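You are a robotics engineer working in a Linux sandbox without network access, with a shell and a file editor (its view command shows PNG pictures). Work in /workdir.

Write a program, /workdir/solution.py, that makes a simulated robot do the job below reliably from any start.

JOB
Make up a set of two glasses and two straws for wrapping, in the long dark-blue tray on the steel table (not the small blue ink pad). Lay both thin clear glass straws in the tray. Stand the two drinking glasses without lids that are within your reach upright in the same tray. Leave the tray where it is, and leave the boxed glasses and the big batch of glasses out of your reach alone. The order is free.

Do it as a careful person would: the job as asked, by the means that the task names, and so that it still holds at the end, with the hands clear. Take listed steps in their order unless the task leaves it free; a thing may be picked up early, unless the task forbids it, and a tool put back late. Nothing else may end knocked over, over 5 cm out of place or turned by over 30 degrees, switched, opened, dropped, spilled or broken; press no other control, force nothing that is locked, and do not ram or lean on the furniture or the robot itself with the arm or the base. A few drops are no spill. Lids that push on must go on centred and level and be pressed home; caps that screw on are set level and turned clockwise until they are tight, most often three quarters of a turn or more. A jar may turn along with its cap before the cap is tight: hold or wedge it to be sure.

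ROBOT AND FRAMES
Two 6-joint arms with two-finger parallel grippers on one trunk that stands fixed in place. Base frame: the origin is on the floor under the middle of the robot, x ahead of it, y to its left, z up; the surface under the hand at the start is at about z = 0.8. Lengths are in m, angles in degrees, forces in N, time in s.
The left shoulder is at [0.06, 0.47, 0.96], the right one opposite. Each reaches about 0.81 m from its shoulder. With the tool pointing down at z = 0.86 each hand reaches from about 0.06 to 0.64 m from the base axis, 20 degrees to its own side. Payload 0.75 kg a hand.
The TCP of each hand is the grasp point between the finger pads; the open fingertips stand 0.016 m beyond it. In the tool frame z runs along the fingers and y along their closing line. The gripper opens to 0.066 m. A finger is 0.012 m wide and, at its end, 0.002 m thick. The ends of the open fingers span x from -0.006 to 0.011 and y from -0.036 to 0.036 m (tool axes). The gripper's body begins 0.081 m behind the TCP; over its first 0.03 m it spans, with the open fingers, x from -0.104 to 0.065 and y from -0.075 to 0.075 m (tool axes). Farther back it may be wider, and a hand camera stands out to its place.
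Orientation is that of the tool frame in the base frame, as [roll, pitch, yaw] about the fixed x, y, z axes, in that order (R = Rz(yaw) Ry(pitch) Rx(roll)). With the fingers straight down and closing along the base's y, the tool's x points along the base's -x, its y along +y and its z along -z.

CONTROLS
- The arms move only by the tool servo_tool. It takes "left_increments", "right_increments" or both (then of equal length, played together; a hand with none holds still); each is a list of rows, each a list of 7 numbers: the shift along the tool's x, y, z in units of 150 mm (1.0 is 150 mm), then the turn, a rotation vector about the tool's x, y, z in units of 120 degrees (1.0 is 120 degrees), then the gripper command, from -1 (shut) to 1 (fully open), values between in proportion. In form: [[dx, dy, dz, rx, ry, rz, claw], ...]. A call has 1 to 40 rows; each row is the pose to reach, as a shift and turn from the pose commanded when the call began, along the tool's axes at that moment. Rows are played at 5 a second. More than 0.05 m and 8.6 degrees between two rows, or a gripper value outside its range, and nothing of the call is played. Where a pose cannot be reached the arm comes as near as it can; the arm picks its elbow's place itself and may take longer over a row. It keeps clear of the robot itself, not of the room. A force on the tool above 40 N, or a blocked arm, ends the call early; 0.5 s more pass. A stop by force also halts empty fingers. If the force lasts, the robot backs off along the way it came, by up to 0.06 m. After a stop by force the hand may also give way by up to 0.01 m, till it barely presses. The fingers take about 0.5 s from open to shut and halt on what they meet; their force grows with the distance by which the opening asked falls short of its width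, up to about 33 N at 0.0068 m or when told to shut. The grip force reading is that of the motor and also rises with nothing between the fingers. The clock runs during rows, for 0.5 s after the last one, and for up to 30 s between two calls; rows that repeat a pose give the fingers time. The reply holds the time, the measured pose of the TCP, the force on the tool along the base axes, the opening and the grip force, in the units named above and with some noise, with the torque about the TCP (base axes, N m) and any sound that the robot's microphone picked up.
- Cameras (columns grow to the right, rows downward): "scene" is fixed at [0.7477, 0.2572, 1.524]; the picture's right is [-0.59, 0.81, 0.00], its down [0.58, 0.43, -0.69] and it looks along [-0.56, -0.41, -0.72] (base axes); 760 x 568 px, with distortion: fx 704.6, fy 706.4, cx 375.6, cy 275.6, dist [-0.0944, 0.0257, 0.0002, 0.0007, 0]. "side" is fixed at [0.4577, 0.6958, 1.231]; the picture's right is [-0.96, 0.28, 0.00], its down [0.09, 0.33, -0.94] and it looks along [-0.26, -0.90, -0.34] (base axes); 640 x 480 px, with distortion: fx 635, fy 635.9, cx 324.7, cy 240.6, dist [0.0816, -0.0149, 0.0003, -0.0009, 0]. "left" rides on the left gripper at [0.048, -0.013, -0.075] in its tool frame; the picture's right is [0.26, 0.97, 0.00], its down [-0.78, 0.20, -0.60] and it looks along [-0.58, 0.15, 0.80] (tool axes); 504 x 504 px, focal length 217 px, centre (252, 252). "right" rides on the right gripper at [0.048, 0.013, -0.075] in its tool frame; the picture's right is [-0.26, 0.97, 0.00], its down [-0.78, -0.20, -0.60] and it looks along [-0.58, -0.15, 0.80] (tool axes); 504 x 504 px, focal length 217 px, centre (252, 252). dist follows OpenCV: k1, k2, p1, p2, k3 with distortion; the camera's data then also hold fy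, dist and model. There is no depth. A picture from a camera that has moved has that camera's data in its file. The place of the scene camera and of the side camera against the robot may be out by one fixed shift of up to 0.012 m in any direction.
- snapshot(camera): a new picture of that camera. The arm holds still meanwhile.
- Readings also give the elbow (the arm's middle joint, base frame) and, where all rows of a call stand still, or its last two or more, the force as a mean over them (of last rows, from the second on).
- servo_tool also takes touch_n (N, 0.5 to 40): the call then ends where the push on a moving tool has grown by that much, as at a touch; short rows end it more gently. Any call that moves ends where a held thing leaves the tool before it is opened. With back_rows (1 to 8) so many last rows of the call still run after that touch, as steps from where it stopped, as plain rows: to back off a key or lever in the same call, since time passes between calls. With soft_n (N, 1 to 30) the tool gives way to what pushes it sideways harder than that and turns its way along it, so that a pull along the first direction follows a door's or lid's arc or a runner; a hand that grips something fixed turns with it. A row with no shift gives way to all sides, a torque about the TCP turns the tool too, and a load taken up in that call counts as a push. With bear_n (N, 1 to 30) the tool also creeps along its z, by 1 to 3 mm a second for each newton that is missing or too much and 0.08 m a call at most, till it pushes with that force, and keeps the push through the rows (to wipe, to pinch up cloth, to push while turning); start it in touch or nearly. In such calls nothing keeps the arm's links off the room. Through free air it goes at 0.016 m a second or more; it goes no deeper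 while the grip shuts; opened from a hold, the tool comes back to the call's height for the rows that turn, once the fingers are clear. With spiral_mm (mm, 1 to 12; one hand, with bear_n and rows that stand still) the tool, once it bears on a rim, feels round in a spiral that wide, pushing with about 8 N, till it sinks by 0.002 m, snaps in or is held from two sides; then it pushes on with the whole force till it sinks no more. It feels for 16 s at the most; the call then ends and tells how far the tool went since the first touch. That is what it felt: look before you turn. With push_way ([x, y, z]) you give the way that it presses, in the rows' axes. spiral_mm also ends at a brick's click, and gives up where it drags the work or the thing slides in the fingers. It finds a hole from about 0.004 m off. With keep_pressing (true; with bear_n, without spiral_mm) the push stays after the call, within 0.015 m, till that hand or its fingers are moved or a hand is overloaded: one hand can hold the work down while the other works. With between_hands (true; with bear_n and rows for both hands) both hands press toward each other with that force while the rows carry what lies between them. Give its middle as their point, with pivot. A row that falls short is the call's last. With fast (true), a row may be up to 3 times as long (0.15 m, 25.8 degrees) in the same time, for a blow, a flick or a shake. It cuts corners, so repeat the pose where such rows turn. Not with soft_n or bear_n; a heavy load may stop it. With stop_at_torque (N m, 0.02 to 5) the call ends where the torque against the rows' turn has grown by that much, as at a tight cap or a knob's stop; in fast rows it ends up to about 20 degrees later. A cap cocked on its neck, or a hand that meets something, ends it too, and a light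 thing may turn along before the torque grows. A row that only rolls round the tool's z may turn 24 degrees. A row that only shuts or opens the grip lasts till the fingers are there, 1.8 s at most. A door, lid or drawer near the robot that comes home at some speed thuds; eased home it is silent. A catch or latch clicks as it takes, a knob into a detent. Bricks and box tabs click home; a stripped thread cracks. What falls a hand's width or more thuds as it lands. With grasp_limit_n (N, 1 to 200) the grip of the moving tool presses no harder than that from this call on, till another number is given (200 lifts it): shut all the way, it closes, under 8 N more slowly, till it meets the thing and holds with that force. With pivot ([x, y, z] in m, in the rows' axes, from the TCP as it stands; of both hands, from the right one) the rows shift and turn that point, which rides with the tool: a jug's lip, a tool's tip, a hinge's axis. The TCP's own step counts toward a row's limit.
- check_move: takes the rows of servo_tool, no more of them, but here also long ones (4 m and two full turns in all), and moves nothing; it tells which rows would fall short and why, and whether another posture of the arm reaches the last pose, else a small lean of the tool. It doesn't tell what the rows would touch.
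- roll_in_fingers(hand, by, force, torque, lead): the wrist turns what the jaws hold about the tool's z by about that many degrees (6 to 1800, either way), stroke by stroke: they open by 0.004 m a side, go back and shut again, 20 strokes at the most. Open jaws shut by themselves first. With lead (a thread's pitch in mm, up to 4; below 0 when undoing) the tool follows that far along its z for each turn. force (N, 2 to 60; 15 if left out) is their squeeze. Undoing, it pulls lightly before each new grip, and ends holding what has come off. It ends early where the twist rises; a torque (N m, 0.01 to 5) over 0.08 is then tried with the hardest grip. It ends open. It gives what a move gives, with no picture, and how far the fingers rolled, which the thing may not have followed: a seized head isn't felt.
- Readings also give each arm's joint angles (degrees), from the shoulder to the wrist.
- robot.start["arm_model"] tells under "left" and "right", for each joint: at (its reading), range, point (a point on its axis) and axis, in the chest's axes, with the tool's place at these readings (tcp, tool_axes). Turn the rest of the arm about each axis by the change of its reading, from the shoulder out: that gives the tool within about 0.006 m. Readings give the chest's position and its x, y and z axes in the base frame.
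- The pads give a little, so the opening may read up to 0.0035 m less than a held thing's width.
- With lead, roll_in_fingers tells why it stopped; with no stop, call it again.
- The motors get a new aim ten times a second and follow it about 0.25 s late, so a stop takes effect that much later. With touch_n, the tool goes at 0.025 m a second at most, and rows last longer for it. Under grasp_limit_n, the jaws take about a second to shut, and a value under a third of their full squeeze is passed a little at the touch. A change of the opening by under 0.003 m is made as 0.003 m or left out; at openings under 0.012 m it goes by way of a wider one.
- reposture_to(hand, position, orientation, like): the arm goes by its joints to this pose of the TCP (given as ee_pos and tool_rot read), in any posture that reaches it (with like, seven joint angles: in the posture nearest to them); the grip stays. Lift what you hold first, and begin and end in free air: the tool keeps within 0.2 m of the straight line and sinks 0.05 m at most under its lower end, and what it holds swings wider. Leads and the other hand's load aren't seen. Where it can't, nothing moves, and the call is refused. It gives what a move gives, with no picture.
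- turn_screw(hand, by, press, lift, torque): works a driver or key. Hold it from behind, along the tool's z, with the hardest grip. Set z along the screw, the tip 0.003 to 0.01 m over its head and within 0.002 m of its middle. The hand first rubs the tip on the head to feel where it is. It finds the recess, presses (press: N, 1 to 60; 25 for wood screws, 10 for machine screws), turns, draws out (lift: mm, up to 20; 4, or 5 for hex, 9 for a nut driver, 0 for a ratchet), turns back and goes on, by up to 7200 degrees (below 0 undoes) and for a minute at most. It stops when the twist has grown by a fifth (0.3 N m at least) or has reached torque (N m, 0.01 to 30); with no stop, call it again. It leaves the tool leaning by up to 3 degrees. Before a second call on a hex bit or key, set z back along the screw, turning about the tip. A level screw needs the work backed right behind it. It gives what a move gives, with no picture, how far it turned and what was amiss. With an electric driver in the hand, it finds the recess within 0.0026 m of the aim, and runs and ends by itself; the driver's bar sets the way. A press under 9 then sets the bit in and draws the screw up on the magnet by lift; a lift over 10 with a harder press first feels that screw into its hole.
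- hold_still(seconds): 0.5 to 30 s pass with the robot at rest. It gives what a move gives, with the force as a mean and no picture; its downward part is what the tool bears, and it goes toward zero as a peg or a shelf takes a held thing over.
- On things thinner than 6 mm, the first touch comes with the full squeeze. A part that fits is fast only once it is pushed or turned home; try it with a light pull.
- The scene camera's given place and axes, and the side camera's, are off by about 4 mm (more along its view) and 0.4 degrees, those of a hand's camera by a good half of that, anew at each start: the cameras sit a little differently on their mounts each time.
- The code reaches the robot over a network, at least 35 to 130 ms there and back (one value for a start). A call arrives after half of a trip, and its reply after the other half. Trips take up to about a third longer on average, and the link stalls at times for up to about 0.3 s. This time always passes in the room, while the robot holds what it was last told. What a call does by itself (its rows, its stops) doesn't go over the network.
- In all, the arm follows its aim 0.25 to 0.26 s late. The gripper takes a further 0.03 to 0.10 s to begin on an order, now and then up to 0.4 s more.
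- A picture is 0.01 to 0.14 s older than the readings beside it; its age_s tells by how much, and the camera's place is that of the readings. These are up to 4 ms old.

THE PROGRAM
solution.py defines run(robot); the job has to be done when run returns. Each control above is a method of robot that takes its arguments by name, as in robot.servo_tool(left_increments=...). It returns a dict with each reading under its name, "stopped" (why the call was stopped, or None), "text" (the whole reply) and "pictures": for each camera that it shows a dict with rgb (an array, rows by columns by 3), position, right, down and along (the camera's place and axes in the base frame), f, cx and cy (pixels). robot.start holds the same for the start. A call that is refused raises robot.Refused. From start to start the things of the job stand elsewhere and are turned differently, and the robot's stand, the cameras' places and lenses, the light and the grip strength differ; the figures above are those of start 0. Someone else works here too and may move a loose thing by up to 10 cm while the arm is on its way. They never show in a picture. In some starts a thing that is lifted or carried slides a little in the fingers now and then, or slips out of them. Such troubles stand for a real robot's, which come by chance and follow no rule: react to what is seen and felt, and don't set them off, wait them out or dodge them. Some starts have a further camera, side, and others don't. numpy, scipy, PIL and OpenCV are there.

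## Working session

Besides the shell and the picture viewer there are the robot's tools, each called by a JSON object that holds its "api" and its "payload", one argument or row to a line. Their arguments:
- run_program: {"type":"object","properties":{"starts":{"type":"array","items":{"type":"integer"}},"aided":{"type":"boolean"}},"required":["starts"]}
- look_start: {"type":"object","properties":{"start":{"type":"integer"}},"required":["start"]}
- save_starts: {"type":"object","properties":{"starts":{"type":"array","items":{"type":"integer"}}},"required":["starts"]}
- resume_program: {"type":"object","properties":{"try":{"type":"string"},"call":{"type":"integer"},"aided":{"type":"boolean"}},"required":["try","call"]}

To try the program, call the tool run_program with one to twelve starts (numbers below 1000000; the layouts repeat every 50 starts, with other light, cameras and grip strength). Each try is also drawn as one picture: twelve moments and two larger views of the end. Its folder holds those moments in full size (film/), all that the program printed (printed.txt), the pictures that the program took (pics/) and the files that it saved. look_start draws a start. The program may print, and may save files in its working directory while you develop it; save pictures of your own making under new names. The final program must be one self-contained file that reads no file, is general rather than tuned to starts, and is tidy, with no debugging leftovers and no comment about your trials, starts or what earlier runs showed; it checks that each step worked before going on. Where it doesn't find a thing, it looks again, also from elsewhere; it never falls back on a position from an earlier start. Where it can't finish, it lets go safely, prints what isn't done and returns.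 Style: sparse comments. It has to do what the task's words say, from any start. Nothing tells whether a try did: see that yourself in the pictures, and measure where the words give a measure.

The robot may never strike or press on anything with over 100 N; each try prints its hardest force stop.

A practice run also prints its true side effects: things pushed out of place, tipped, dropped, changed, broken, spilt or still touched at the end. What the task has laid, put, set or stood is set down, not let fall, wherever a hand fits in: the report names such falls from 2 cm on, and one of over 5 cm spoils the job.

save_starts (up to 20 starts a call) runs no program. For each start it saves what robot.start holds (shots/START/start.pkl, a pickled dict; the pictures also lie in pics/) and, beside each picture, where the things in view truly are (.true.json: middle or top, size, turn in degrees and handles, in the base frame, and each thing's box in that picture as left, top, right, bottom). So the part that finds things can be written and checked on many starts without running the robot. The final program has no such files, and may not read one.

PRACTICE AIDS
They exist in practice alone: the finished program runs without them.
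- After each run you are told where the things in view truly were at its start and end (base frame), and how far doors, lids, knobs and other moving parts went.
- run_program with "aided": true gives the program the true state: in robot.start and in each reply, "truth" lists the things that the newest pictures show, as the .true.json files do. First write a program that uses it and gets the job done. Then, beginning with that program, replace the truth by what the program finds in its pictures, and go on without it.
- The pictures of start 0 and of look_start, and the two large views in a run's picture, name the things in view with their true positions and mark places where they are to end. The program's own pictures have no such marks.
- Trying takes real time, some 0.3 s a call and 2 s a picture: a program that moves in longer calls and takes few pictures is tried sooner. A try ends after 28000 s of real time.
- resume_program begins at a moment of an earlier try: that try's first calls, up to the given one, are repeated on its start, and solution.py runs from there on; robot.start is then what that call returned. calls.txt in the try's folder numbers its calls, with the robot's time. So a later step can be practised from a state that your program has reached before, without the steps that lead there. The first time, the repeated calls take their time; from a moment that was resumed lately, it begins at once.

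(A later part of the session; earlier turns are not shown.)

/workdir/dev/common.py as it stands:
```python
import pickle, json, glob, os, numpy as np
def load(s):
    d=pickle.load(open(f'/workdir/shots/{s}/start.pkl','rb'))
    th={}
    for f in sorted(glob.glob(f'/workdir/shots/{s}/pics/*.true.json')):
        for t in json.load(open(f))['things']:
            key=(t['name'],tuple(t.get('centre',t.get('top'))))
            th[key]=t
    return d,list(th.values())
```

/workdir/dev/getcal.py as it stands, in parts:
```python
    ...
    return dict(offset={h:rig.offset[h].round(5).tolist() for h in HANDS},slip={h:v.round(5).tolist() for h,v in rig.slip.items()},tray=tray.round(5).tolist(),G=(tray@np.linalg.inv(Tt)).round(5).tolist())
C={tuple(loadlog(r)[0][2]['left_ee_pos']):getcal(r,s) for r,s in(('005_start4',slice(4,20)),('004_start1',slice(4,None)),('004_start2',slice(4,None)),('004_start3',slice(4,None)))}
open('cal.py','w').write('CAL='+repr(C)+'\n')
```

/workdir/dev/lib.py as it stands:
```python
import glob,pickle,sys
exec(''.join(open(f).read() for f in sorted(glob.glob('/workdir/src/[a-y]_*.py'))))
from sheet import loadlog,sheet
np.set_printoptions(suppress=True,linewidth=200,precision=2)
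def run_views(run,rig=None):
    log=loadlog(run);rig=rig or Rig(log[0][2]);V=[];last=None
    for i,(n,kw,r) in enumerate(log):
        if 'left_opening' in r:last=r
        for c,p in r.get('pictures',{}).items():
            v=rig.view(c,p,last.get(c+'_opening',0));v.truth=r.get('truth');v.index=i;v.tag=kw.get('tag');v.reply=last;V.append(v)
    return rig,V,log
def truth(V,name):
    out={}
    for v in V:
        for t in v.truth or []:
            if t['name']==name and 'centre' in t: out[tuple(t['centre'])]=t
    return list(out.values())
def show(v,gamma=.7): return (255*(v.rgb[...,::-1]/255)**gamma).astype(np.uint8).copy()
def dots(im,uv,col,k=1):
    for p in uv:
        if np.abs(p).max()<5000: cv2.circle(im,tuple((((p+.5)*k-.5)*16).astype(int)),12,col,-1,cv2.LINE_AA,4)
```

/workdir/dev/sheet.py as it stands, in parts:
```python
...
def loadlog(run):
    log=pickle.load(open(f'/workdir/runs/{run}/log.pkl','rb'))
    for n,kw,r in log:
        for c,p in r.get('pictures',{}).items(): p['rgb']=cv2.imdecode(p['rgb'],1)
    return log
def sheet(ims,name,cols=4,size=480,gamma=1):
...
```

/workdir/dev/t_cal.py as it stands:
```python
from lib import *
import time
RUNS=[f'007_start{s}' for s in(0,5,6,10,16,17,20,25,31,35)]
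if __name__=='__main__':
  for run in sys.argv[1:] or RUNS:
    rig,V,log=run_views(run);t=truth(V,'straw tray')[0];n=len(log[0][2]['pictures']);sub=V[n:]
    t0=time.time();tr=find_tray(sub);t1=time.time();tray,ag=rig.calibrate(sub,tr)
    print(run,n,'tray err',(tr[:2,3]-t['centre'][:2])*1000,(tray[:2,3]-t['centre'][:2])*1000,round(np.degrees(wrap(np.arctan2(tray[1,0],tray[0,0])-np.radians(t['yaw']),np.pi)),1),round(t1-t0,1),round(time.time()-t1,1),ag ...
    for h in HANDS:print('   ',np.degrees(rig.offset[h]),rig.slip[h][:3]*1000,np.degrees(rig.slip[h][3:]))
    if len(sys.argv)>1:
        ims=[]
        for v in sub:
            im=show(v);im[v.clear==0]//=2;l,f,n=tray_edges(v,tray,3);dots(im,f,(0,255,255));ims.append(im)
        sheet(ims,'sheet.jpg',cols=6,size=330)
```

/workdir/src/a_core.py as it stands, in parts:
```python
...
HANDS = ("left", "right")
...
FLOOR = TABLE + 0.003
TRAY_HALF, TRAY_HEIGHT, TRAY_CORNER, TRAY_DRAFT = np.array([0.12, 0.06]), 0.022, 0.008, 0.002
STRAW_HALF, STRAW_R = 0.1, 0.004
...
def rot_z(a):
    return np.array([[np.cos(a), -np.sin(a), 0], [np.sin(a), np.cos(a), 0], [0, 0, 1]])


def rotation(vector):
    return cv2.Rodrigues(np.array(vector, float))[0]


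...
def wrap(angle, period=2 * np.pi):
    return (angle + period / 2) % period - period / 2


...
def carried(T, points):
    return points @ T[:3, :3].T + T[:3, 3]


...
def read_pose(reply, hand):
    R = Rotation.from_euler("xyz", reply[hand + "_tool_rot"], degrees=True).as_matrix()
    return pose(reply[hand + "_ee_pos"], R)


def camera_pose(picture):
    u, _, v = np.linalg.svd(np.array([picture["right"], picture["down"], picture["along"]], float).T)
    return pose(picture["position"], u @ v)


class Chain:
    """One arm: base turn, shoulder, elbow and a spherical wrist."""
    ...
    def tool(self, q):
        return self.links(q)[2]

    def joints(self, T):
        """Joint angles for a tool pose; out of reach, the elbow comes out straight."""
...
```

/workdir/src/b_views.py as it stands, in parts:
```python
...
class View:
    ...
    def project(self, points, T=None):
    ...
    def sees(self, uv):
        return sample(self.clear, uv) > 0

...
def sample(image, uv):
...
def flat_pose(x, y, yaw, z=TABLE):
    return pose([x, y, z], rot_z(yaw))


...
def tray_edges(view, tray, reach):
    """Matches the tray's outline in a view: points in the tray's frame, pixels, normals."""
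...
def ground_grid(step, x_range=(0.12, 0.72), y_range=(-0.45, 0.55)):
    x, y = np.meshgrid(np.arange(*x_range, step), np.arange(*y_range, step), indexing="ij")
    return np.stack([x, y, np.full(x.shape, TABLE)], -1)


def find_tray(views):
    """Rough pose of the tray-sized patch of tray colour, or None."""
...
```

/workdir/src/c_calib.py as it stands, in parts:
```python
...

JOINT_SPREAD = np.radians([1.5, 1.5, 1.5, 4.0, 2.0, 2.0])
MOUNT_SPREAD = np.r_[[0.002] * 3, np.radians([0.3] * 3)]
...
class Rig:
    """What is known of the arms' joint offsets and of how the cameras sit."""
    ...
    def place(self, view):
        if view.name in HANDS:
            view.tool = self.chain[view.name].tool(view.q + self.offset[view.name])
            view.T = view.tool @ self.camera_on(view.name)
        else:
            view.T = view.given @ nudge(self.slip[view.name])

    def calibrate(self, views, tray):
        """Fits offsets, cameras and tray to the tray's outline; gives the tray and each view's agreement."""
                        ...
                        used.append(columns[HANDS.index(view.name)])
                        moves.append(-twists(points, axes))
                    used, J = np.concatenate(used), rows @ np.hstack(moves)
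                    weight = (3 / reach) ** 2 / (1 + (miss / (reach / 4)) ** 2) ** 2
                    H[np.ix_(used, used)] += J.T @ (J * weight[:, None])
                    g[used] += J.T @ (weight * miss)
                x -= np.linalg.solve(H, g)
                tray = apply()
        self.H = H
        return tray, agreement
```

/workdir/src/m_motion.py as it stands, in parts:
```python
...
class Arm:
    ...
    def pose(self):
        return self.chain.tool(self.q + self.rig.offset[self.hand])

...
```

View /workdir/dev/sheet.jpg

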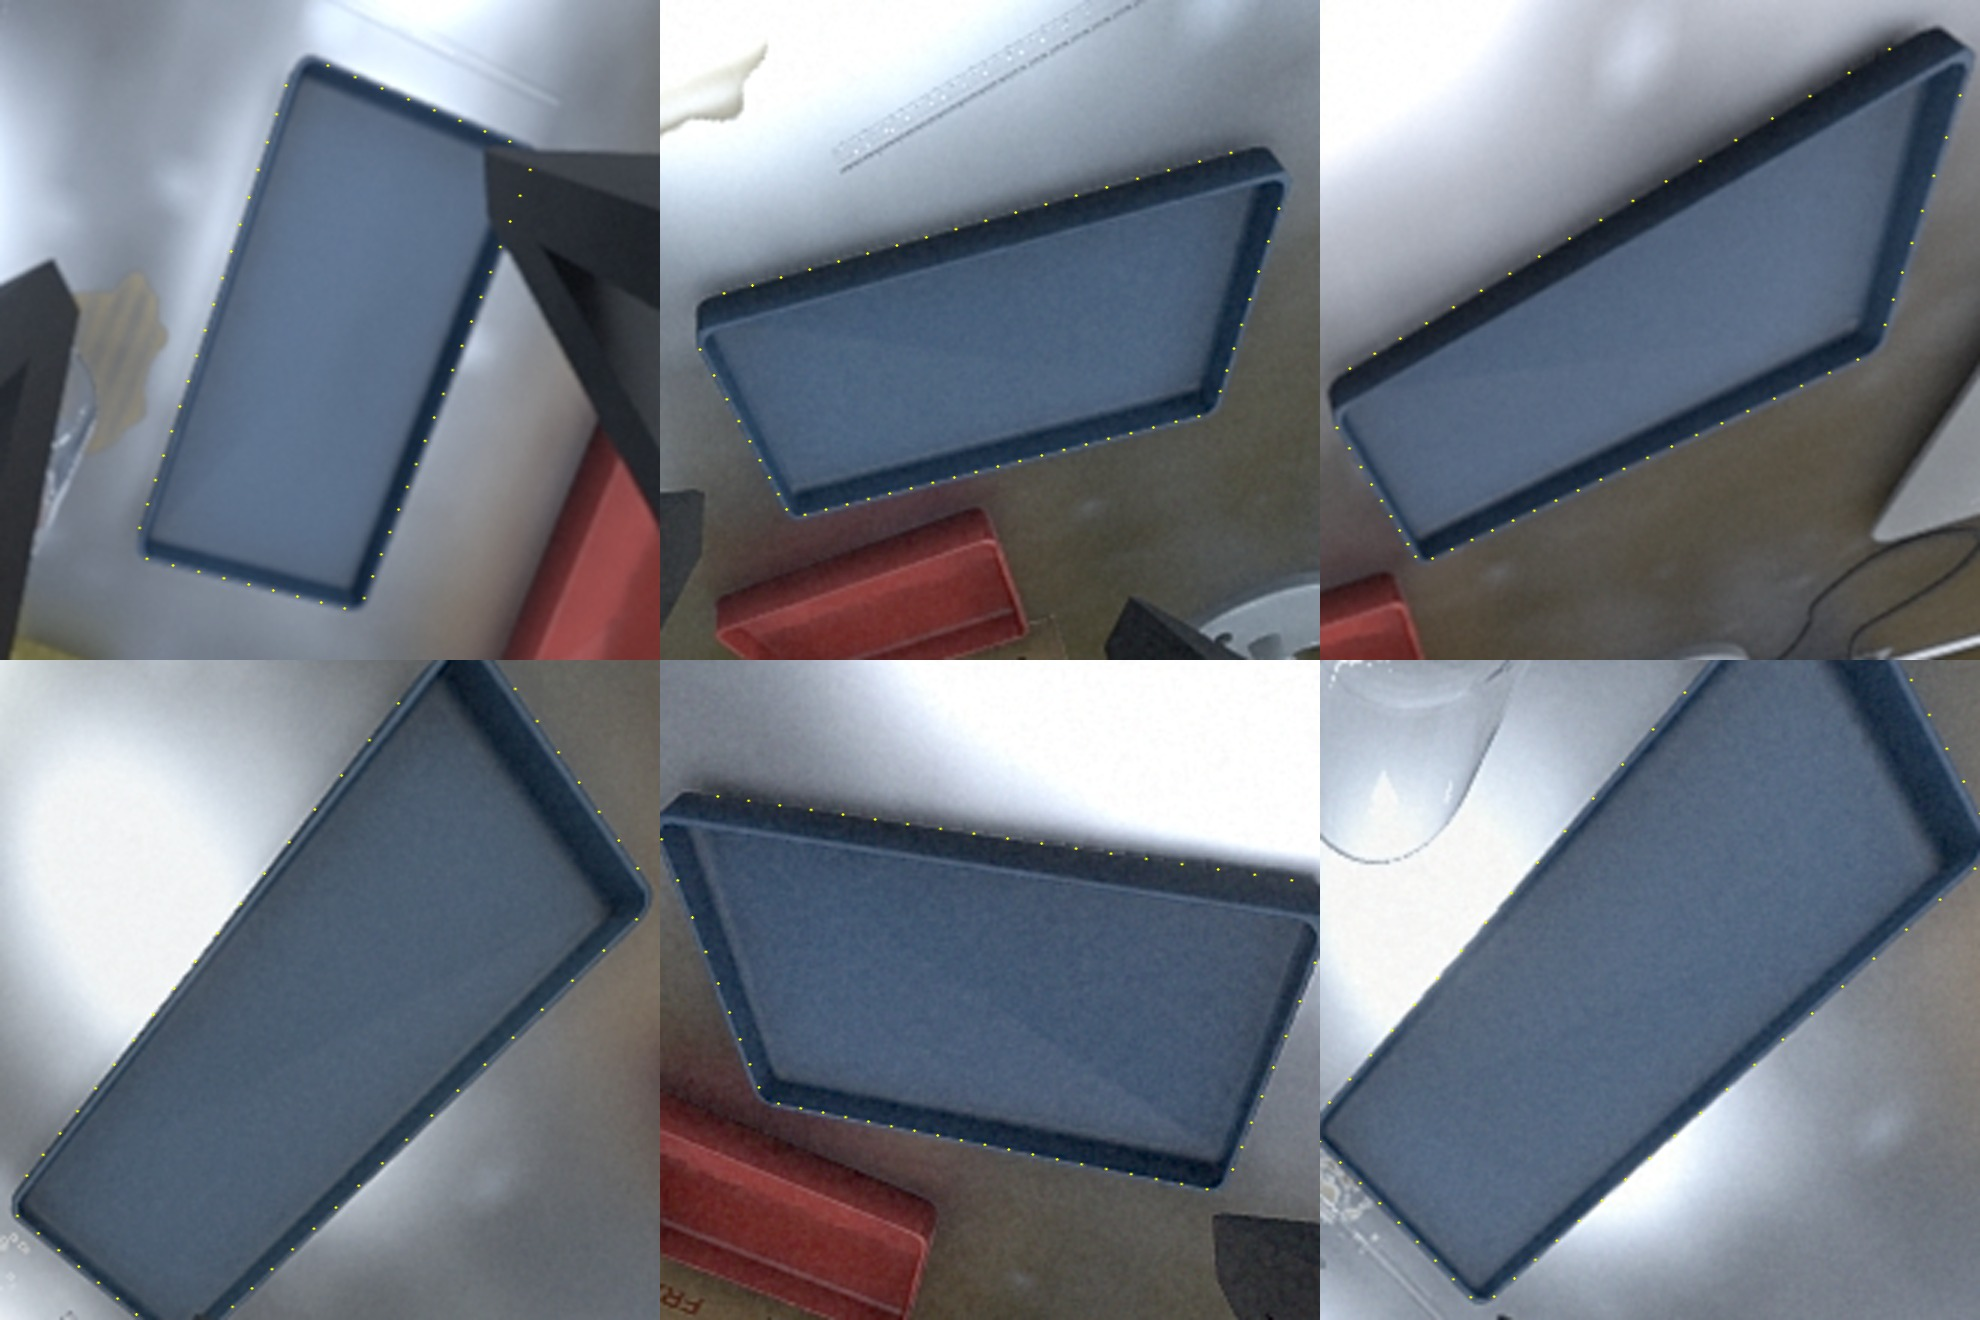

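```bash
cd /workdir/dev; cat > t_shape2.py <<'E'
import lib
from lib import *
from t_cal import RUNS
data=[]
for run in RUNS:
    rig,V,log=run_views(run);sub=V[4:];data.append((rig,sub,find_tray(sub),truth(V,'straw tray')[0]))
for inset,hgt,draft in ((0,22,2),(.5,22,2),(1,22,1),(.5,21,1),(.5,21,2),(.5,21,3),(1,21,1),(1,21,2),(.5,20,2),(0,20,3)):
    lib.TRAY_HALF=np.array([.12,.06])-inset/1000;lib.TRAY_HEIGHT=hgt/1000;lib.TRAY_DRAFT=draft/1000
    O=[];E=[];c=[]
    for rig,sub,tr,t in data:
        tray,ag=rig.calibrate(sub,tr);O+=[np.r_[np.degrees(rig.offset[h]),rig.slip[h][:3]*1000] for h in HANDS];E.append((tray[:2,3]-t['centre'][:2])*1000)
        for v in sub[2:]:
            rig.place(v);l,f,n=tray_edges(v,tray,3);c.append(np.minimum(np.sum((f-v.project(carried(tray,l)))*n,1)**2,1))
    O=np.array(O);print(inset,hgt,draft,round(np.concatenate(c).mean(),4),O.mean(0),O.std(0)[[1,2,6,7,8]],np.mean(E,0),np.std(E,0))
E
python3 t_shape2.py
```

```text
0 22 2 0.3127 [-0.15 -0.68  0.56 -0.14 -0.33 -0.48  0.46 -1.03 -2.06] [0.36 0.4  1.44 1.89 2.4 ] [ 3.05 -1.43] [3.35 4.51]
0.5 22 2 0.2809 [-0.14 -0.43  0.36 -0.15 -0.24 -0.48  0.58 -0.9  -1.5 ] [0.32 0.37 1.39 1.86 2.38] [ 2.07 -1.62] [3.13 4.44]
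1 22 1 0.2851 [-0.13 -0.43  0.41 -0.16 -0.28 -0.43  0.76 -1.1  -1.43] [0.32 0.36 1.47 1.78 2.34] [ 2.33 -1.44] [3.17 4.43]
0.5 21 1 0.2859 [-0.14 -0.47  0.47 -0.15 -0.3  -0.48  0.47 -1.04 -1.62] [0.31 0.36 1.43 1.79 2.43] [ 2.78 -1.47] [3.2  4.57]
0.5 21 2 0.2454 [-0.15 -0.26  0.25 -0.16 -0.19 -0.49  0.5  -0.72 -1.16] [0.3  0.35 1.36 1.82 2.35] [ 1.38 -1.79] [3.05 4.29]
0.5 21 3 0.2227 [-0.15 -0.05  0.02 -0.17 -0.06 -0.51  0.47 -0.29 -0.74] [0.29 0.36 1.4  1.74 2.29] [ 0.07 -1.94] [2.92 4.2 ]
1 21 1 0.2439 [-0.14 -0.25  0.29 -0.15 -0.23 -0.45  0.65 -0.97 -1.1 ] [0.3  0.31 1.36 1.76 2.27] [ 1.64 -1.61] [3.1  4.28]
1 21 2 0.2241 [-0.14 -0.05  0.07 -0.16 -0.12 -0.48  0.68 -0.7  -0.65] [0.28 0.32 1.33 1.63 2.16] [ 0.29 -1.8 ] [3.03 4.22]
0.5 20 2 0.2167 [-0.15 -0.07  0.12 -0.16 -0.14 -0.51  0.4  -0.55 -0.79] [0.28 0.35 1.37 1.75 2.3 ] [ 0.63 -1.94] [3.01 4.19]
0 20 3 0.2155 [-0.16 -0.1   0.1  -0.17 -0.1  -0.54  0.3  -0.23 -0.92] [0.28 0.35 1.48 1.79 2.31] [ 0.33 -1.93] [2.92 4.12]
```

```bash
cd /workdir/dev; python3 - <<'E'
import re
p='/workdir/src/a_core.py';s=open(p).read()
s=s.replace("TRAY_HALF, TRAY_HEIGHT, TRAY_CORNER, TRAY_DRAFT = np.array([0.12, 0.06]), 0.022, 0.008, 0.002","TRAY_HALF, TRAY_HEIGHT, TRAY_CORNER, TRAY_DRAFT = np.array([0.1195, 0.0595]), 0.02, 0.008, 0.0025")
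open(p,'w').write(s)
p='/workdir/src/c_calib.py';s=open(p).read()
s=s.replace("[1.5, 1.5, 1.5, 4.0, 2.0, 2.0]","[1.2, 0.7, 0.7, 3.5, 2.0, 2.5]").replace("        self.H = H\n","")
open(p,'w').write(s)
E
cat >> lib.py <<'E'
RUNS=[f'007_start{s}' for s in(0,5,6,10,16,17,20,25,31,35)]
def calibrated(run,count=None):
    rig,V,log=run_views(run);n=len(log[0][2]['pictures']);sub=V[n:][:count];tray,ag=rig.calibrate(sub,find_tray(sub))
    t=truth(V[:n+3],'straw tray')[0];ty=np.arctan2(tray[1,0],tray[0,0])
    G=tray@np.linalg.inv(flat_pose(*t['centre'][:2],ty+wrap(np.radians(t['yaw'])-ty,np.pi)))
    for v in V[n+len(sub):]:rig.place(v)
    return rig,V,sub,tray,G
E
cat > t_line.py <<'E'
from lib import *
import time
def kernels(n,along,across):
    r=int(2.5*along);y,x=np.mgrid[-r:r+1,-r:r+1]
    for a in np.arange(n)*np.pi/n:
        u,w=x*np.cos(a)+y*np.sin(a),(-x*np.sin(a)+y*np.cos(a))/across
        env=np.exp(-.5*(u/along)**2-.5*w*w);k=(1-w*w)*env;k-=env*k.sum()/env.sum();yield a,(k/np.linalg.norm(k)).astype(np.float32)
def lines(v):
    g=v.grey;d=g-cv2.medianBlur(g.astype(np.uint8),7)
    E=0;Vv=0
    for a,k in kernels(12,4.5,1.0):
        e=cv2.filter2D(d,-1,k)**2;E=E+e;Vv=Vv+e[...,None]*np.float32([np.cos(2*a),np.sin(2*a)])
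    ok=(v.clear>0)&(g>50)&(g<225);noise=np.median(E[ok])
    grad=[cv2.Sobel(cv2.GaussianBlur(g,(0,0),2)-cv2.GaussianBlur(g,(0,0),5),-1,*o)/8 for o in((1,0),(0,1))]
    step=cv2.GaussianBlur(grad[0]**2+grad[1]**2,(0,0),2)
    b=lambda i:cv2.GaussianBlur(i,(0,0),1.2)
    return b(Vv)/(b(E)+1.5*noise+150*step)[...,None],noise
grid=ground_grid(.0015,(.17,.62),(-.27,.35))+[0,0,.004]
def onplane(v,f,grid):
    uv=v.project(grid);c=sample(f,uv);z=c[...,0]+1j*c[...,1];a=np.angle(z)/2
    jx=(v.project(grid+[1e-3,0,0])-uv);jy=(v.project(grid+[0,1e-3,0])-uv)
    nx,ny=-np.sin(a),np.cos(a);gx=jx[...,0]*nx+jx[...,1]*ny;gy=jy[...,0]*nx+jy[...,1]*ny
    n=gx+1j*gy;w=v.sees(uv)*np.clip(np.abs(n),0,1)*(sample(v.grey,uv)<240)
    return -np.abs(z)*n*n/(np.abs(n)**2+1e-9)*w,w
def colour(z,k=2):
    h=np.stack([(np.angle(z)%(2*np.pi))*90/np.pi,np.full(z.shape,255),np.clip(np.abs(z)*255*k,0,255)],-1).astype(np.uint8);return cv2.cvtColor(h,cv2.COLOR_HSV2BGR)[::-1,::-1].copy()
if __name__=='__main__':
  ims=[]
  for run in RUNS:
    rig,V,sub,tray,G=calibrated(run);Z=0;W=1;t0=time.time();ns=[]
    for v in sub[2:]:
        f,n=lines(v);z,w=onplane(v,f,grid);Z=Z+z;W=W+w;ns.append(n)
    print(run,time.time()-t0,np.sqrt(ns)[[0,3,8,12]]);ims.append(colour(Z/W,3))
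  cv2.imwrite('sheet.jpg',np.vstack([np.hstack(ims[i:i+4]) for i in(0,4)]+[np.hstack(ims[8:]+ims[8:])]))
E
python3 t_line.py
```

```text
007_start0 2.8099334239959717 [6.81 7.71 6.09 4.24]
007_start5 2.7756733894348145 [8.89 9.85 6.08 4.68]
007_start6 2.7495012283325195 [ 7.19  7.36 13.21 10.54]
007_start10 2.6779825687408447 [ 8.39  8.85 12.    9.72]
007_start16 2.691967725753784 [ 5.42  6.84 14.44 12.79]
007_start17 2.6771814823150635 [11.17 11.77 10.74  8.7 ]
007_start20 2.707681655883789 [7.08 7.55 9.36 8.15]
007_start25 2.744767427444458 [ 4.16  4.52 13.89 12.45]
007_start31 2.674175262451172 [7.08 7.38 7.   5.99]
007_start35 2.6595728397369385 [10.29 11.16 10.17  6.91]
```

View /workdir/dev/sheet.jpg

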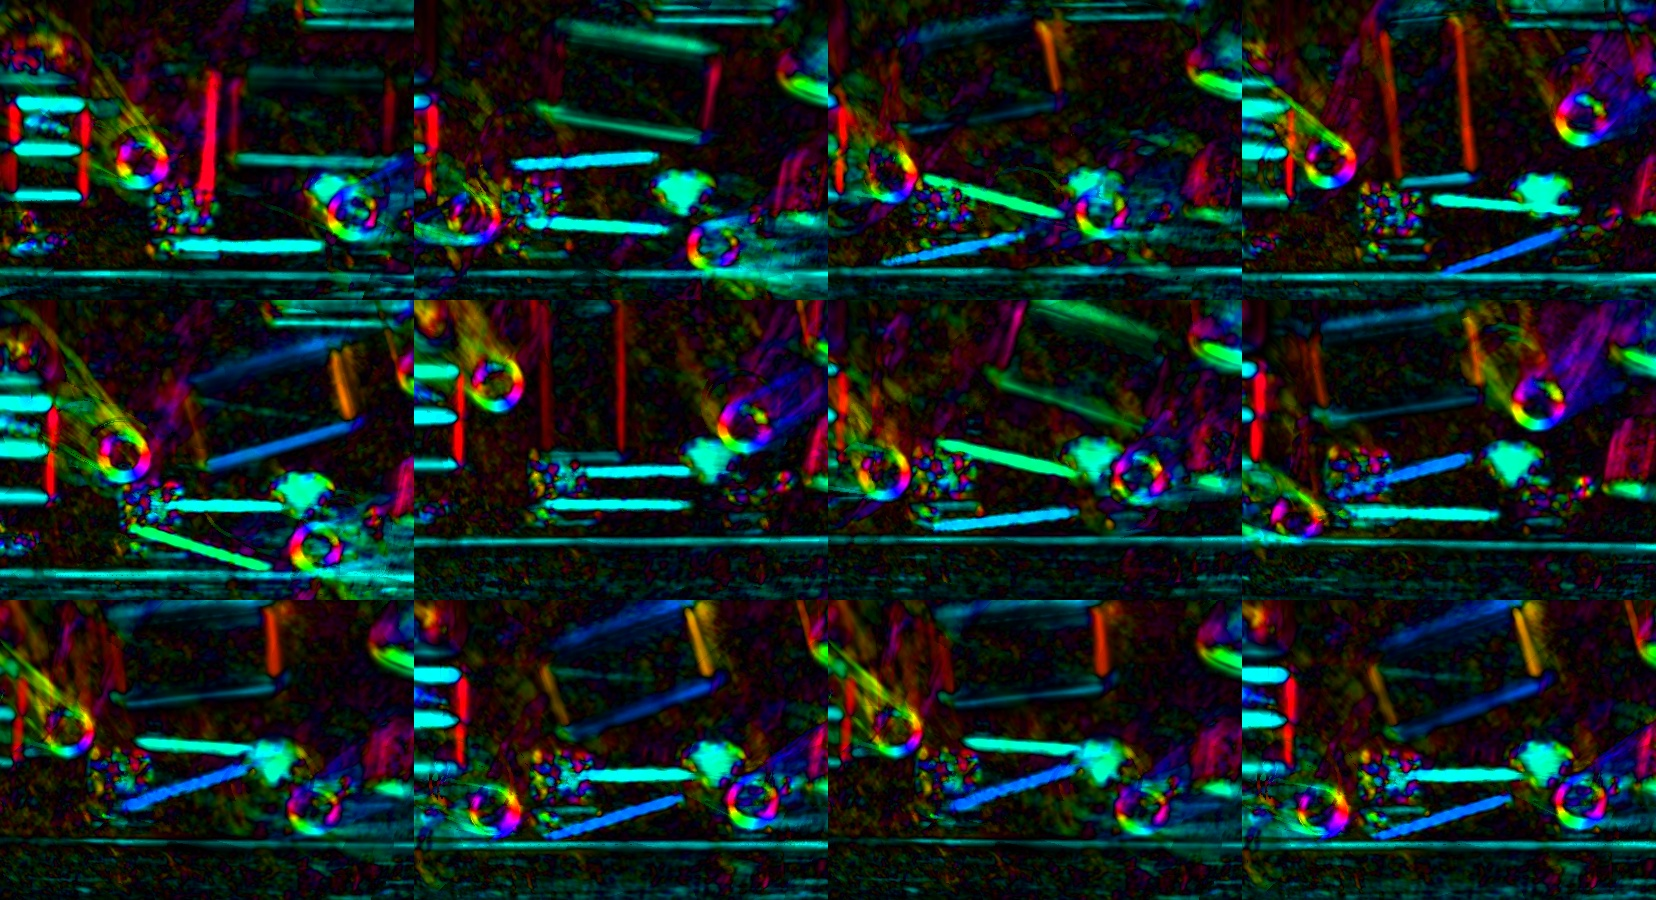

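```bash
cd /workdir/dev; cat > t_line2.py <<'E'
from t_line import *
ims=[]
for run in RUNS[2:10]:
    rig,V,sub,tray,G=calibrated(run);Z=0;W=1;C=0;CW=1e-3
    g2=grid+[0,0,.143]
    for v in sub[2:]:
        f,n=lines(v);z,w=onplane(v,f,g2);Z=Z+z;W=W+w
        uv=v.project(grid-[0,0,.004]);w=v.sees(uv)*(sample(v.grey,uv)<235)/np.linalg.norm(grid-v.eye,axis=-1)**2;C=C+w*sample(v.blue,uv);CW=CW+w
    ims.append(colour(Z/W,3));ims.append(np.repeat(np.clip(128+C/CW*400,0,255).astype(np.uint8)[::-1,::-1,None],3,2))
cv2.imwrite('sheet.jpg',np.vstack([np.hstack(ims[i:i+4]) for i in(0,4,8,12)]))
E
python3 t_line2.py
```

```text
(no output)
```

View /workdir/dev/sheet.jpg

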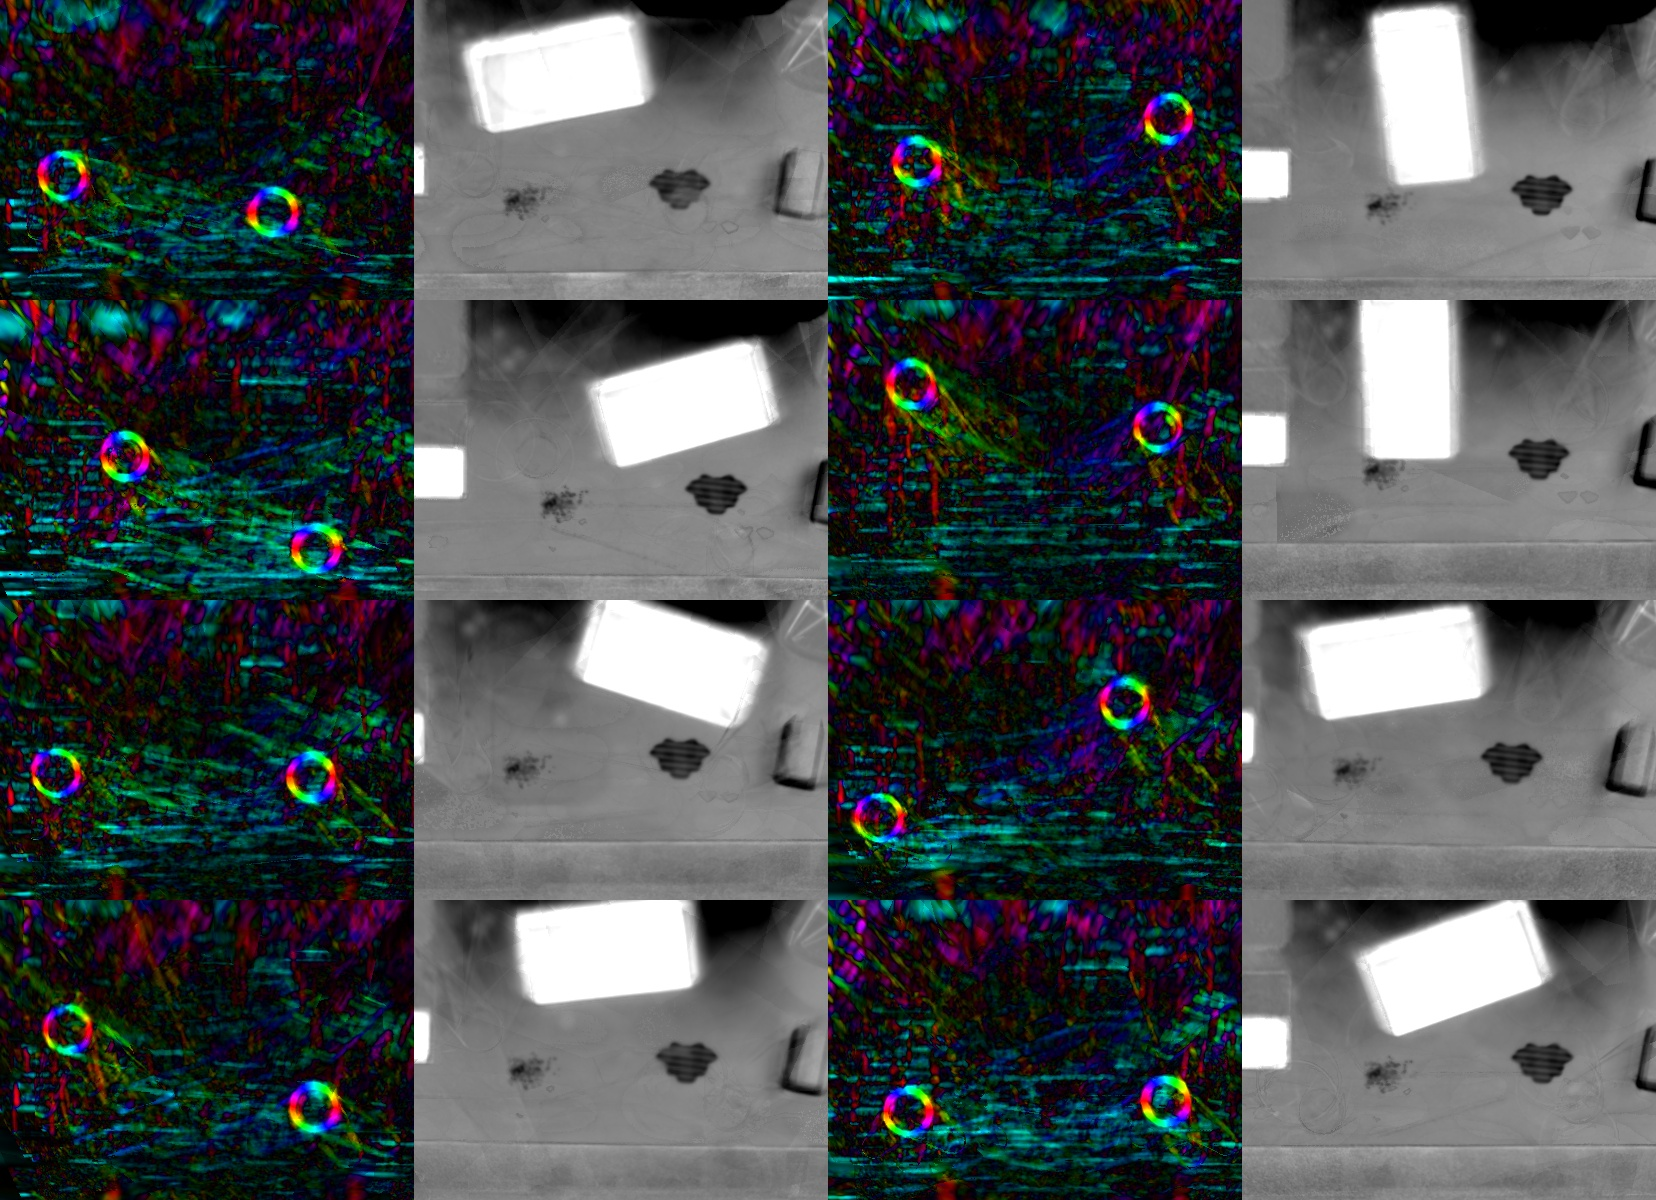

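```bash
cd /workdir/dev; python3 - <<'E'
from sheet import *
ims=[]
for run,sel in(('006_start4',(0,3,7,9,10)),('006_start1',(1,7,10))):
    L=[(kw.get('tag'),c,p) for n,kw,r in loadlog(run)[1:] for c,p in r.get('pictures',{}).items()]
    for i in sel:
        if i<len(L):
            t,c,p=L[i];im=p['rgb'][...,::-1].copy();cv2.putText(im,f"{t} {c}",(5,20),0,.6,(0,255,255),1);ims.append(im)
log=loadlog('005_start4');print([(i,kw.get('tag')) for i,(n,kw,r) in enumerate(log) if r.get('pictures') and i>40])
sheet(ims,'sheet.jpg',4,490,.7)
E
```

```text
[(42, 's low'), (49, 'lift'), (55, 'over'), (58, 'in'), (61, 'down'), (62, 'down'), (64, 'up'), (66, ''), (68, ''), (70, 's pre'), (73, 's low'), (80, 'lift'), (86, 'over'), (89, 'in'), (92, 'down'), (93, 'down'), (95, 'up'), (97, ''), (99, ''), (105, 'g pre'), (108, 'g in'), (110, 'g in'), (115, 'lift'), (116, 'lift'), (117, 'lift'), (123, 'over'), (126, 'in'), (130, 'up'), (132, 'up'), (134, ''), (139, 'g pre'), (142, 'g in'), (144, 'g in'), (150, 'lift'), (151, 'lift'), (152, 'lift'), (156, 'over'), (162, 'in'), (166, 'up'), (168, 'up')]
```

View /workdir/dev/sheet.jpg

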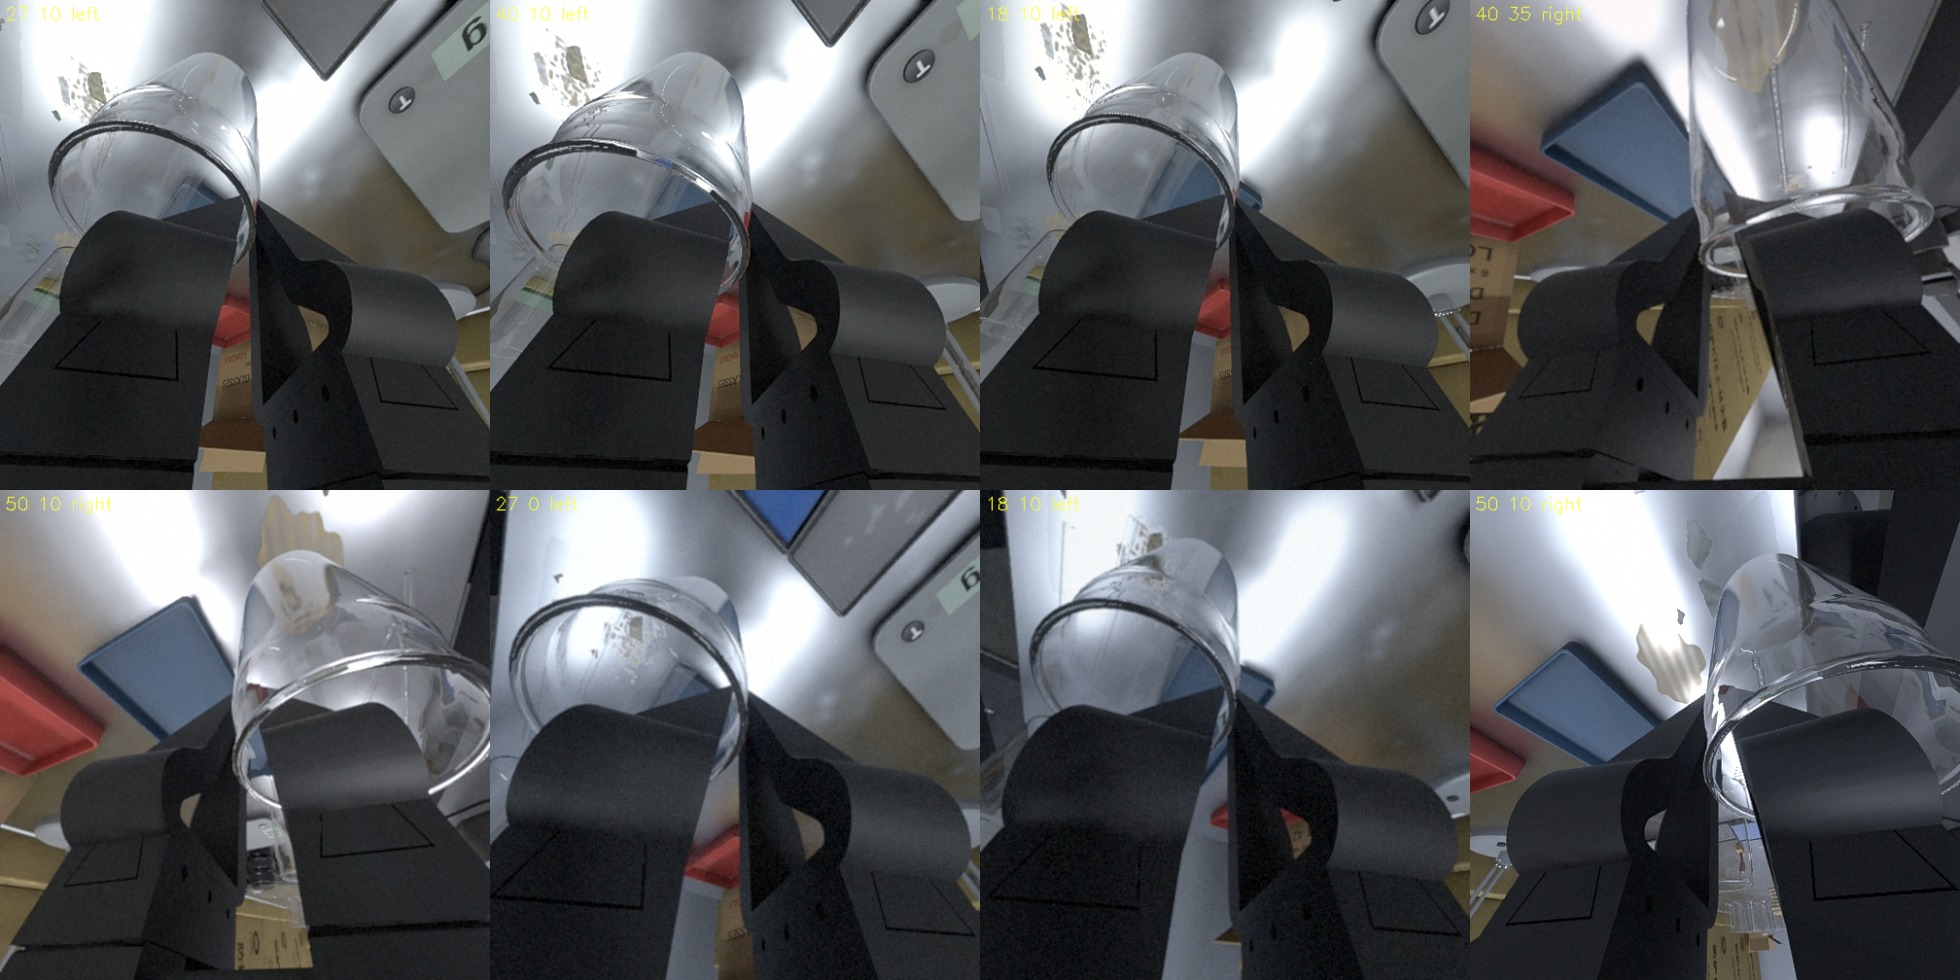

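```bash
cd /workdir/dev; cat > lag3.py <<'E'
from lib import *
rows=[]
for ri,run in enumerate(RUNS+['005_start4','006_start1','006_start4']):
    log=pickle.load(open(f'/workdir/runs/{run}/log.pkl','rb'));st=log[0][2]
    for h in HANDS:
        C=Chain(st,h);cmd=read_pose(st,h);qp=C.joints(cmd);R=[]
        for n,kw,r in log[1:]:
            if h+'_increments' not in kw:continue
            poses=[cmd@pose(np.array(w[:3])*.15,rotation(np.radians(np.array(w[3:6])*120))) for w in kw[h+'_increments']];cmd=poses[-1];q=C.joints(read_pose(r,h))
            if r['stopped']:cmd=C.tool(q);qp=q;continue
            qs=np.array([C.joints(T) for T in poses]);d=qs[-1]-qs[max(0,len(qs)-5)]
            s=np.sign(d)*(np.abs(d)>np.radians(.15))*(np.abs(q-qp)>np.radians(1))
            if poses[-1][2,3]>.86 and r[h+'_opening']>.02:R.append(np.r_[np.degrees(wrap(qs[-1]-q)),s,q,C.tool(q)[:3,3]-C.shoulder])
            qp=q
        R=np.array(R);o=''
        for j in range(6):
            m=R[:,6+j]!=0;A=np.c_[np.ones(m.sum()),R[m,6+j]];y=R[m,j].copy();out=np.hypot(R[m,18],R[m,19])
            if j==1:y+=2.2*(C.upper*np.sin(R[m,13])+C.fore)
            c=np.linalg.lstsq(A,y,rcond=None)[0];o+=f' | {c[0]:5.2f} {c[1]:4.2f} ({np.std(y-A@c):.2f})'
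        print(run[4:],h[0],o)
E
python3 lag3.py
```

```text
start0 l  | -0.16 -0.13 (0.42) |  0.84 0.70 (0.22) | -0.09 0.14 (0.29) | -0.04 0.17 (0.32) | -0.05 0.12 (0.26) | -0.20 -0.02 (0.42)
start0 r  |  0.25 -0.06 (0.34) |  0.62 0.94 (0.26) | -0.21 0.45 (0.29) | -0.14 0.13 (0.31) |  0.03 0.20 (0.30) |  0.22 0.05 (0.30)
start5 l  | -0.35 -0.10 (0.43) |  0.65 1.07 (0.22) | -0.15 0.60 (0.23) |  0.01 0.34 (0.30) | -0.03 0.21 (0.18) | -0.25 -0.02 (0.37)
start5 r  |  0.30 -0.18 (0.48) |  0.96 0.73 (0.34) | -0.22 0.21 (0.36) | -0.42 -0.15 (0.25) |  0.11 0.25 (0.28) |  0.28 -0.00 (0.48)
start6 l  |  0.09 -0.06 (0.21) |  0.61 0.74 (0.31) | -0.12 0.21 (0.23) | -0.20 0.03 (0.39) | -0.05 0.05 (0.18) |  0.25 0.12 (0.35)
start6 r  |  0.43 -0.21 (0.60) |  0.95 0.84 (0.24) | -0.37 0.40 (0.34) | -0.23 0.11 (0.35) |  0.18 0.22 (0.23) |  0.32 -0.14 (0.62)
start10 l  | -0.17 -0.19 (0.31) |  0.80 0.96 (0.31) | -0.36 0.57 (0.18) | -0.01 0.06 (0.35) | -0.03 0.30 (0.20) | -0.10 -0.11 (0.32)
start10 r  |  0.28 -0.04 (0.43) |  0.84 0.92 (0.32) | -0.33 0.64 (0.28) | -0.26 0.12 (0.24) |  0.09 0.20 (0.37) |  0.29 -0.10 (0.38)
start16 l  | -0.20 -0.16 (0.38) |  0.84 0.92 (0.27) | -0.29 0.41 (0.21) | -0.04 0.14 (0.39) |  0.05 0.22 (0.18) | -0.05 -0.16 (0.31)
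start16 r  |  0.17 -0.18 (0.48) |  0.85 0.88 (0.31) | -0.14 0.33 (0.28) | -0.02 0.12 (0.38) | -0.03 0.32 (0.18) |  0.14 -0.02 (0.44)
start17 l  | -0.02 -0.23 (0.37) |  0.78 0.84 (0.30) | -0.14 0.40 (0.18) | -0.18 0.00 (0.42) | -0.08 0.22 (0.12) | -0.02 -0.06 (0.53)
start17 r  |  0.21 -0.09 (0.35) |  0.78 0.85 (0.20) | -0.20 0.23 (0.17) | -0.17 0.10 (0.27) |  0.09 0.09 (0.14) |  0.19 0.09 (0.35)
start20 l  | -0.11 -0.18 (0.32) |  0.65 0.86 (0.24) | -0.14 0.36 (0.17) | -0.05 0.08 (0.32) | -0.03 0.21 (0.19) | -0.04 -0.02 (0.36)
start20 r  |  0.39 -0.29 (0.60) |  0.88 0.92 (0.31) | -0.35 0.41 (0.29) | -0.31 -0.09 (0.41) |  0.05 0.27 (0.22) |  0.32 -0.09 (0.61)
start25 l  |  0.25 0.01 (0.16) |  0.63 0.74 (0.39) | -0.32 0.47 (0.11) | -0.76 0.27 (0.33) |  0.06 0.17 (0.19) |  0.30 0.08 (0.26)
start25 r  |  0.35 -0.31 (0.65) |  1.07 0.86 (0.16) | -0.38 0.30 (0.23) | -0.41 -0.17 (0.52) |  0.13 0.05 (0.20) |  0.18 -0.17 (0.60)
start31 l  | -0.05 -0.09 (0.33) |  0.57 0.87 (0.24) | -0.08 0.34 (0.24) |  0.01 0.03 (0.39) |  0.04 0.22 (0.17) | -0.06 0.05 (0.42)
start31 r  |  0.22 -0.19 (0.47) |  1.00 0.87 (0.21) | -0.32 0.29 (0.17) |  0.08 0.06 (0.37) |  0.14 0.21 (0.21) |  0.09 -0.11 (0.44)
start35 l  | -0.22 -0.09 (0.48) |  0.73 0.83 (0.28) | -0.18 0.37 (0.32) |  0.03 0.09 (0.28) | -0.00 0.28 (0.21) | -0.24 -0.15 (0.41)
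start35 r  |  0.22 -0.24 (0.53) |  0.92 0.74 (0.16) | -0.18 0.25 (0.18) | -0.08 0.13 (0.40) |  0.02 0.27 (0.22) |  0.16 -0.16 (0.55)
start4 l  | -0.20 0.03 (0.24) |  0.66 0.97 (0.46) | -0.35 0.69 (0.99) |  0.06 0.11 (0.24) |  0.00 0.43 (0.55) | -0.08 0.17 (0.32)
start4 r  | -0.11 0.12 (0.16) |  1.04 0.81 (0.26) | -0.25 0.54 (0.30) |  0.00 0.04 (0.23) |  0.02 0.37 (0.28) | -0.25 0.09 (0.30)
start1 l  | -0.06 0.17 (0.07) |  0.55 1.00 (0.21) | -0.12 0.32 (0.22) |  0.13 0.14 (0.16) | -0.01 0.21 (0.23) |  0.02 0.16 (0.22)
start1 r  |  0.23 0.01 (0.23) |  0.78 0.97 (0.21) | -0.07 0.43 (0.20) | -0.33 0.04 (0.19) | -0.15 0.30 (0.18) |  0.23 0.00 (0.27)
start4 l  | -0.34 0.21 (0.22) |  0.66 1.06 (0.26) | -0.20 0.44 (0.21) |  0.31 0.14 (0.13) | -0.05 0.30 (0.22) | -0.22 0.16 (0.20)
start4 r  |  0.04 0.13 (0.17) |  0.77 0.83 (0.28) | -0.09 0.56 (0.34) | -0.12 0.21 (0.20) | -0.07 0.45 (0.23) |  0.04 0.30 (0.25)
```

```bash
cd /workdir/dev; cat > lag4.py <<'E'
from lib import *
from common import load
print(np.array([[*load(s)[0]['left_tool_rot'],*load(s)[0]['right_tool_rot']] for s in range(6)]))
R=[];drift=[]
for ri,run in enumerate(RUNS+['005_start4','006_start1','006_start4']):
    log=pickle.load(open(f'/workdir/runs/{run}/log.pkl','rb'));st=log[0][2];rig=Rig(st)
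    for h in HANDS:
        C=Chain(st,h);qp=C.joints(read_pose(st,h));cmd=C.tool(qp-np.radians([0,.65,0,0,0,0]))
        for n,kw,r in log[1:]:
            if n=='snapshot' and h in r['pictures']:drift.append(np.degrees(C.joints(camera_pose(r['pictures'][h])@np.linalg.inv(rig.mount[h]))-qp))
            if h+'_increments' not in kw:continue
            poses=[cmd@pose(np.array(w[:3])*.15,rotation(np.radians(np.array(w[3:6])*120))) for w in kw[h+'_increments']];cmd=poses[-1];q=C.joints(read_pose(r,h))
            if r['stopped']:cmd=C.tool(q);qp=q;continue
            qs=np.array([C.joints(T) for T in poses]);d=qs[-1]-qs[max(0,len(qs)-5)]
            s=np.sign(d)*(np.abs(d)>np.radians(.15))*(np.abs(q-qp)>np.radians(1))
            if poses[-1][2,3]>.86 and r[h+'_opening']>.02:R.append(np.r_[np.degrees(wrap(qs[-1]-q)),s,q,np.degrees(d),(rot_z(-q[0])@C.tool(q)[:3,2]),ri])
            qp=q
R=np.array(R);drift=np.array(drift);print('drift',drift.std(0),np.abs(drift).max(0))
for nm,sel in(('fast',R[:,-1]<10),('slow',R[:,-1]>=10)):
  for j in range(6):
    m=(R[:,6+j]!=0)&sel;q=R[m,12:18];A=np.c_[np.ones(m.sum()),R[m,6+j],R[m,18+j],np.sin(q[:,1]),np.sin(q[:,1]+q[:,2]),R[m,24]];y=R[m,j];w=np.ones(len(y))
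    for _ in range(5):c=np.linalg.lstsq(A*w[:,None],y*w,rcond=None)[0];w=1/np.sqrt(1+((y-A@c)/.3)**2)
    print(nm,j,m.sum(),c.round(3).tolist(),round(1.48*np.median(np.abs(y-A@c)),2))
E
python3 lag4.py
```

```text
[[ 179.5   -0.4  180.  -179.5   -0.4 -179.9]
 [ 179.5   -0.3  179.9 -179.6   -0.5 -179.8]
 [ 179.5   -0.4  180.  -179.4   -0.5 -179.9]
 [ 179.7   -0.6  179.9 -179.3   -0.4 -179.9]
 [ 179.6   -0.3  180.  -179.4   -0.4 -180. ]
 [ 179.5   -0.1  179.9 -179.4   -0.5 -180. ]]
drift [0.16 0.24 0.38 0.14 0.18 0.21] [0.9  1.16 2.29 0.73 1.15 1.22]
fast 0 200 [1.662, 0.14, -0.006, -0.048, -1.66, -0.003] 0.15
fast 1 200 [17.428, 0.638, 0.05, -1.334, -18.004, -0.193] 0.29
fast 2 200 [-8.323, 0.288, 0.017, 0.204, 8.21, -0.105] 0.21
fast 3 172 [-0.569, 0.16, -0.001, 0.03, 0.525, -0.046] 0.18
fast 4 181 [1.059, 0.169, 0.002, -0.191, -0.953, -0.128] 0.19
fast 5 200 [1.927, 0.289, -0.01, -0.02, -1.94, -0.004] 0.22
slow 0 52 [1.882, 0.173, -0.006, 0.13, -2.058, 0.21] 0.18
slow 1 113 [-0.789, 1.096, -0.008, -1.574, 0.651, -0.572] 0.21
slow 2 124 [0.618, 0.345, 0.019, 0.064, -0.804, -0.015] 0.25
slow 3 74 [-1.787, 0.111, 0.011, 0.109, 1.785, 0.085] 0.2
slow 4 122 [-0.664, 0.244, 0.01, 0.042, 0.669, -0.173] 0.2
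slow 5 105 [2.764, 0.123, 0.009, 0.047, -2.877, 0.015] 0.26
```

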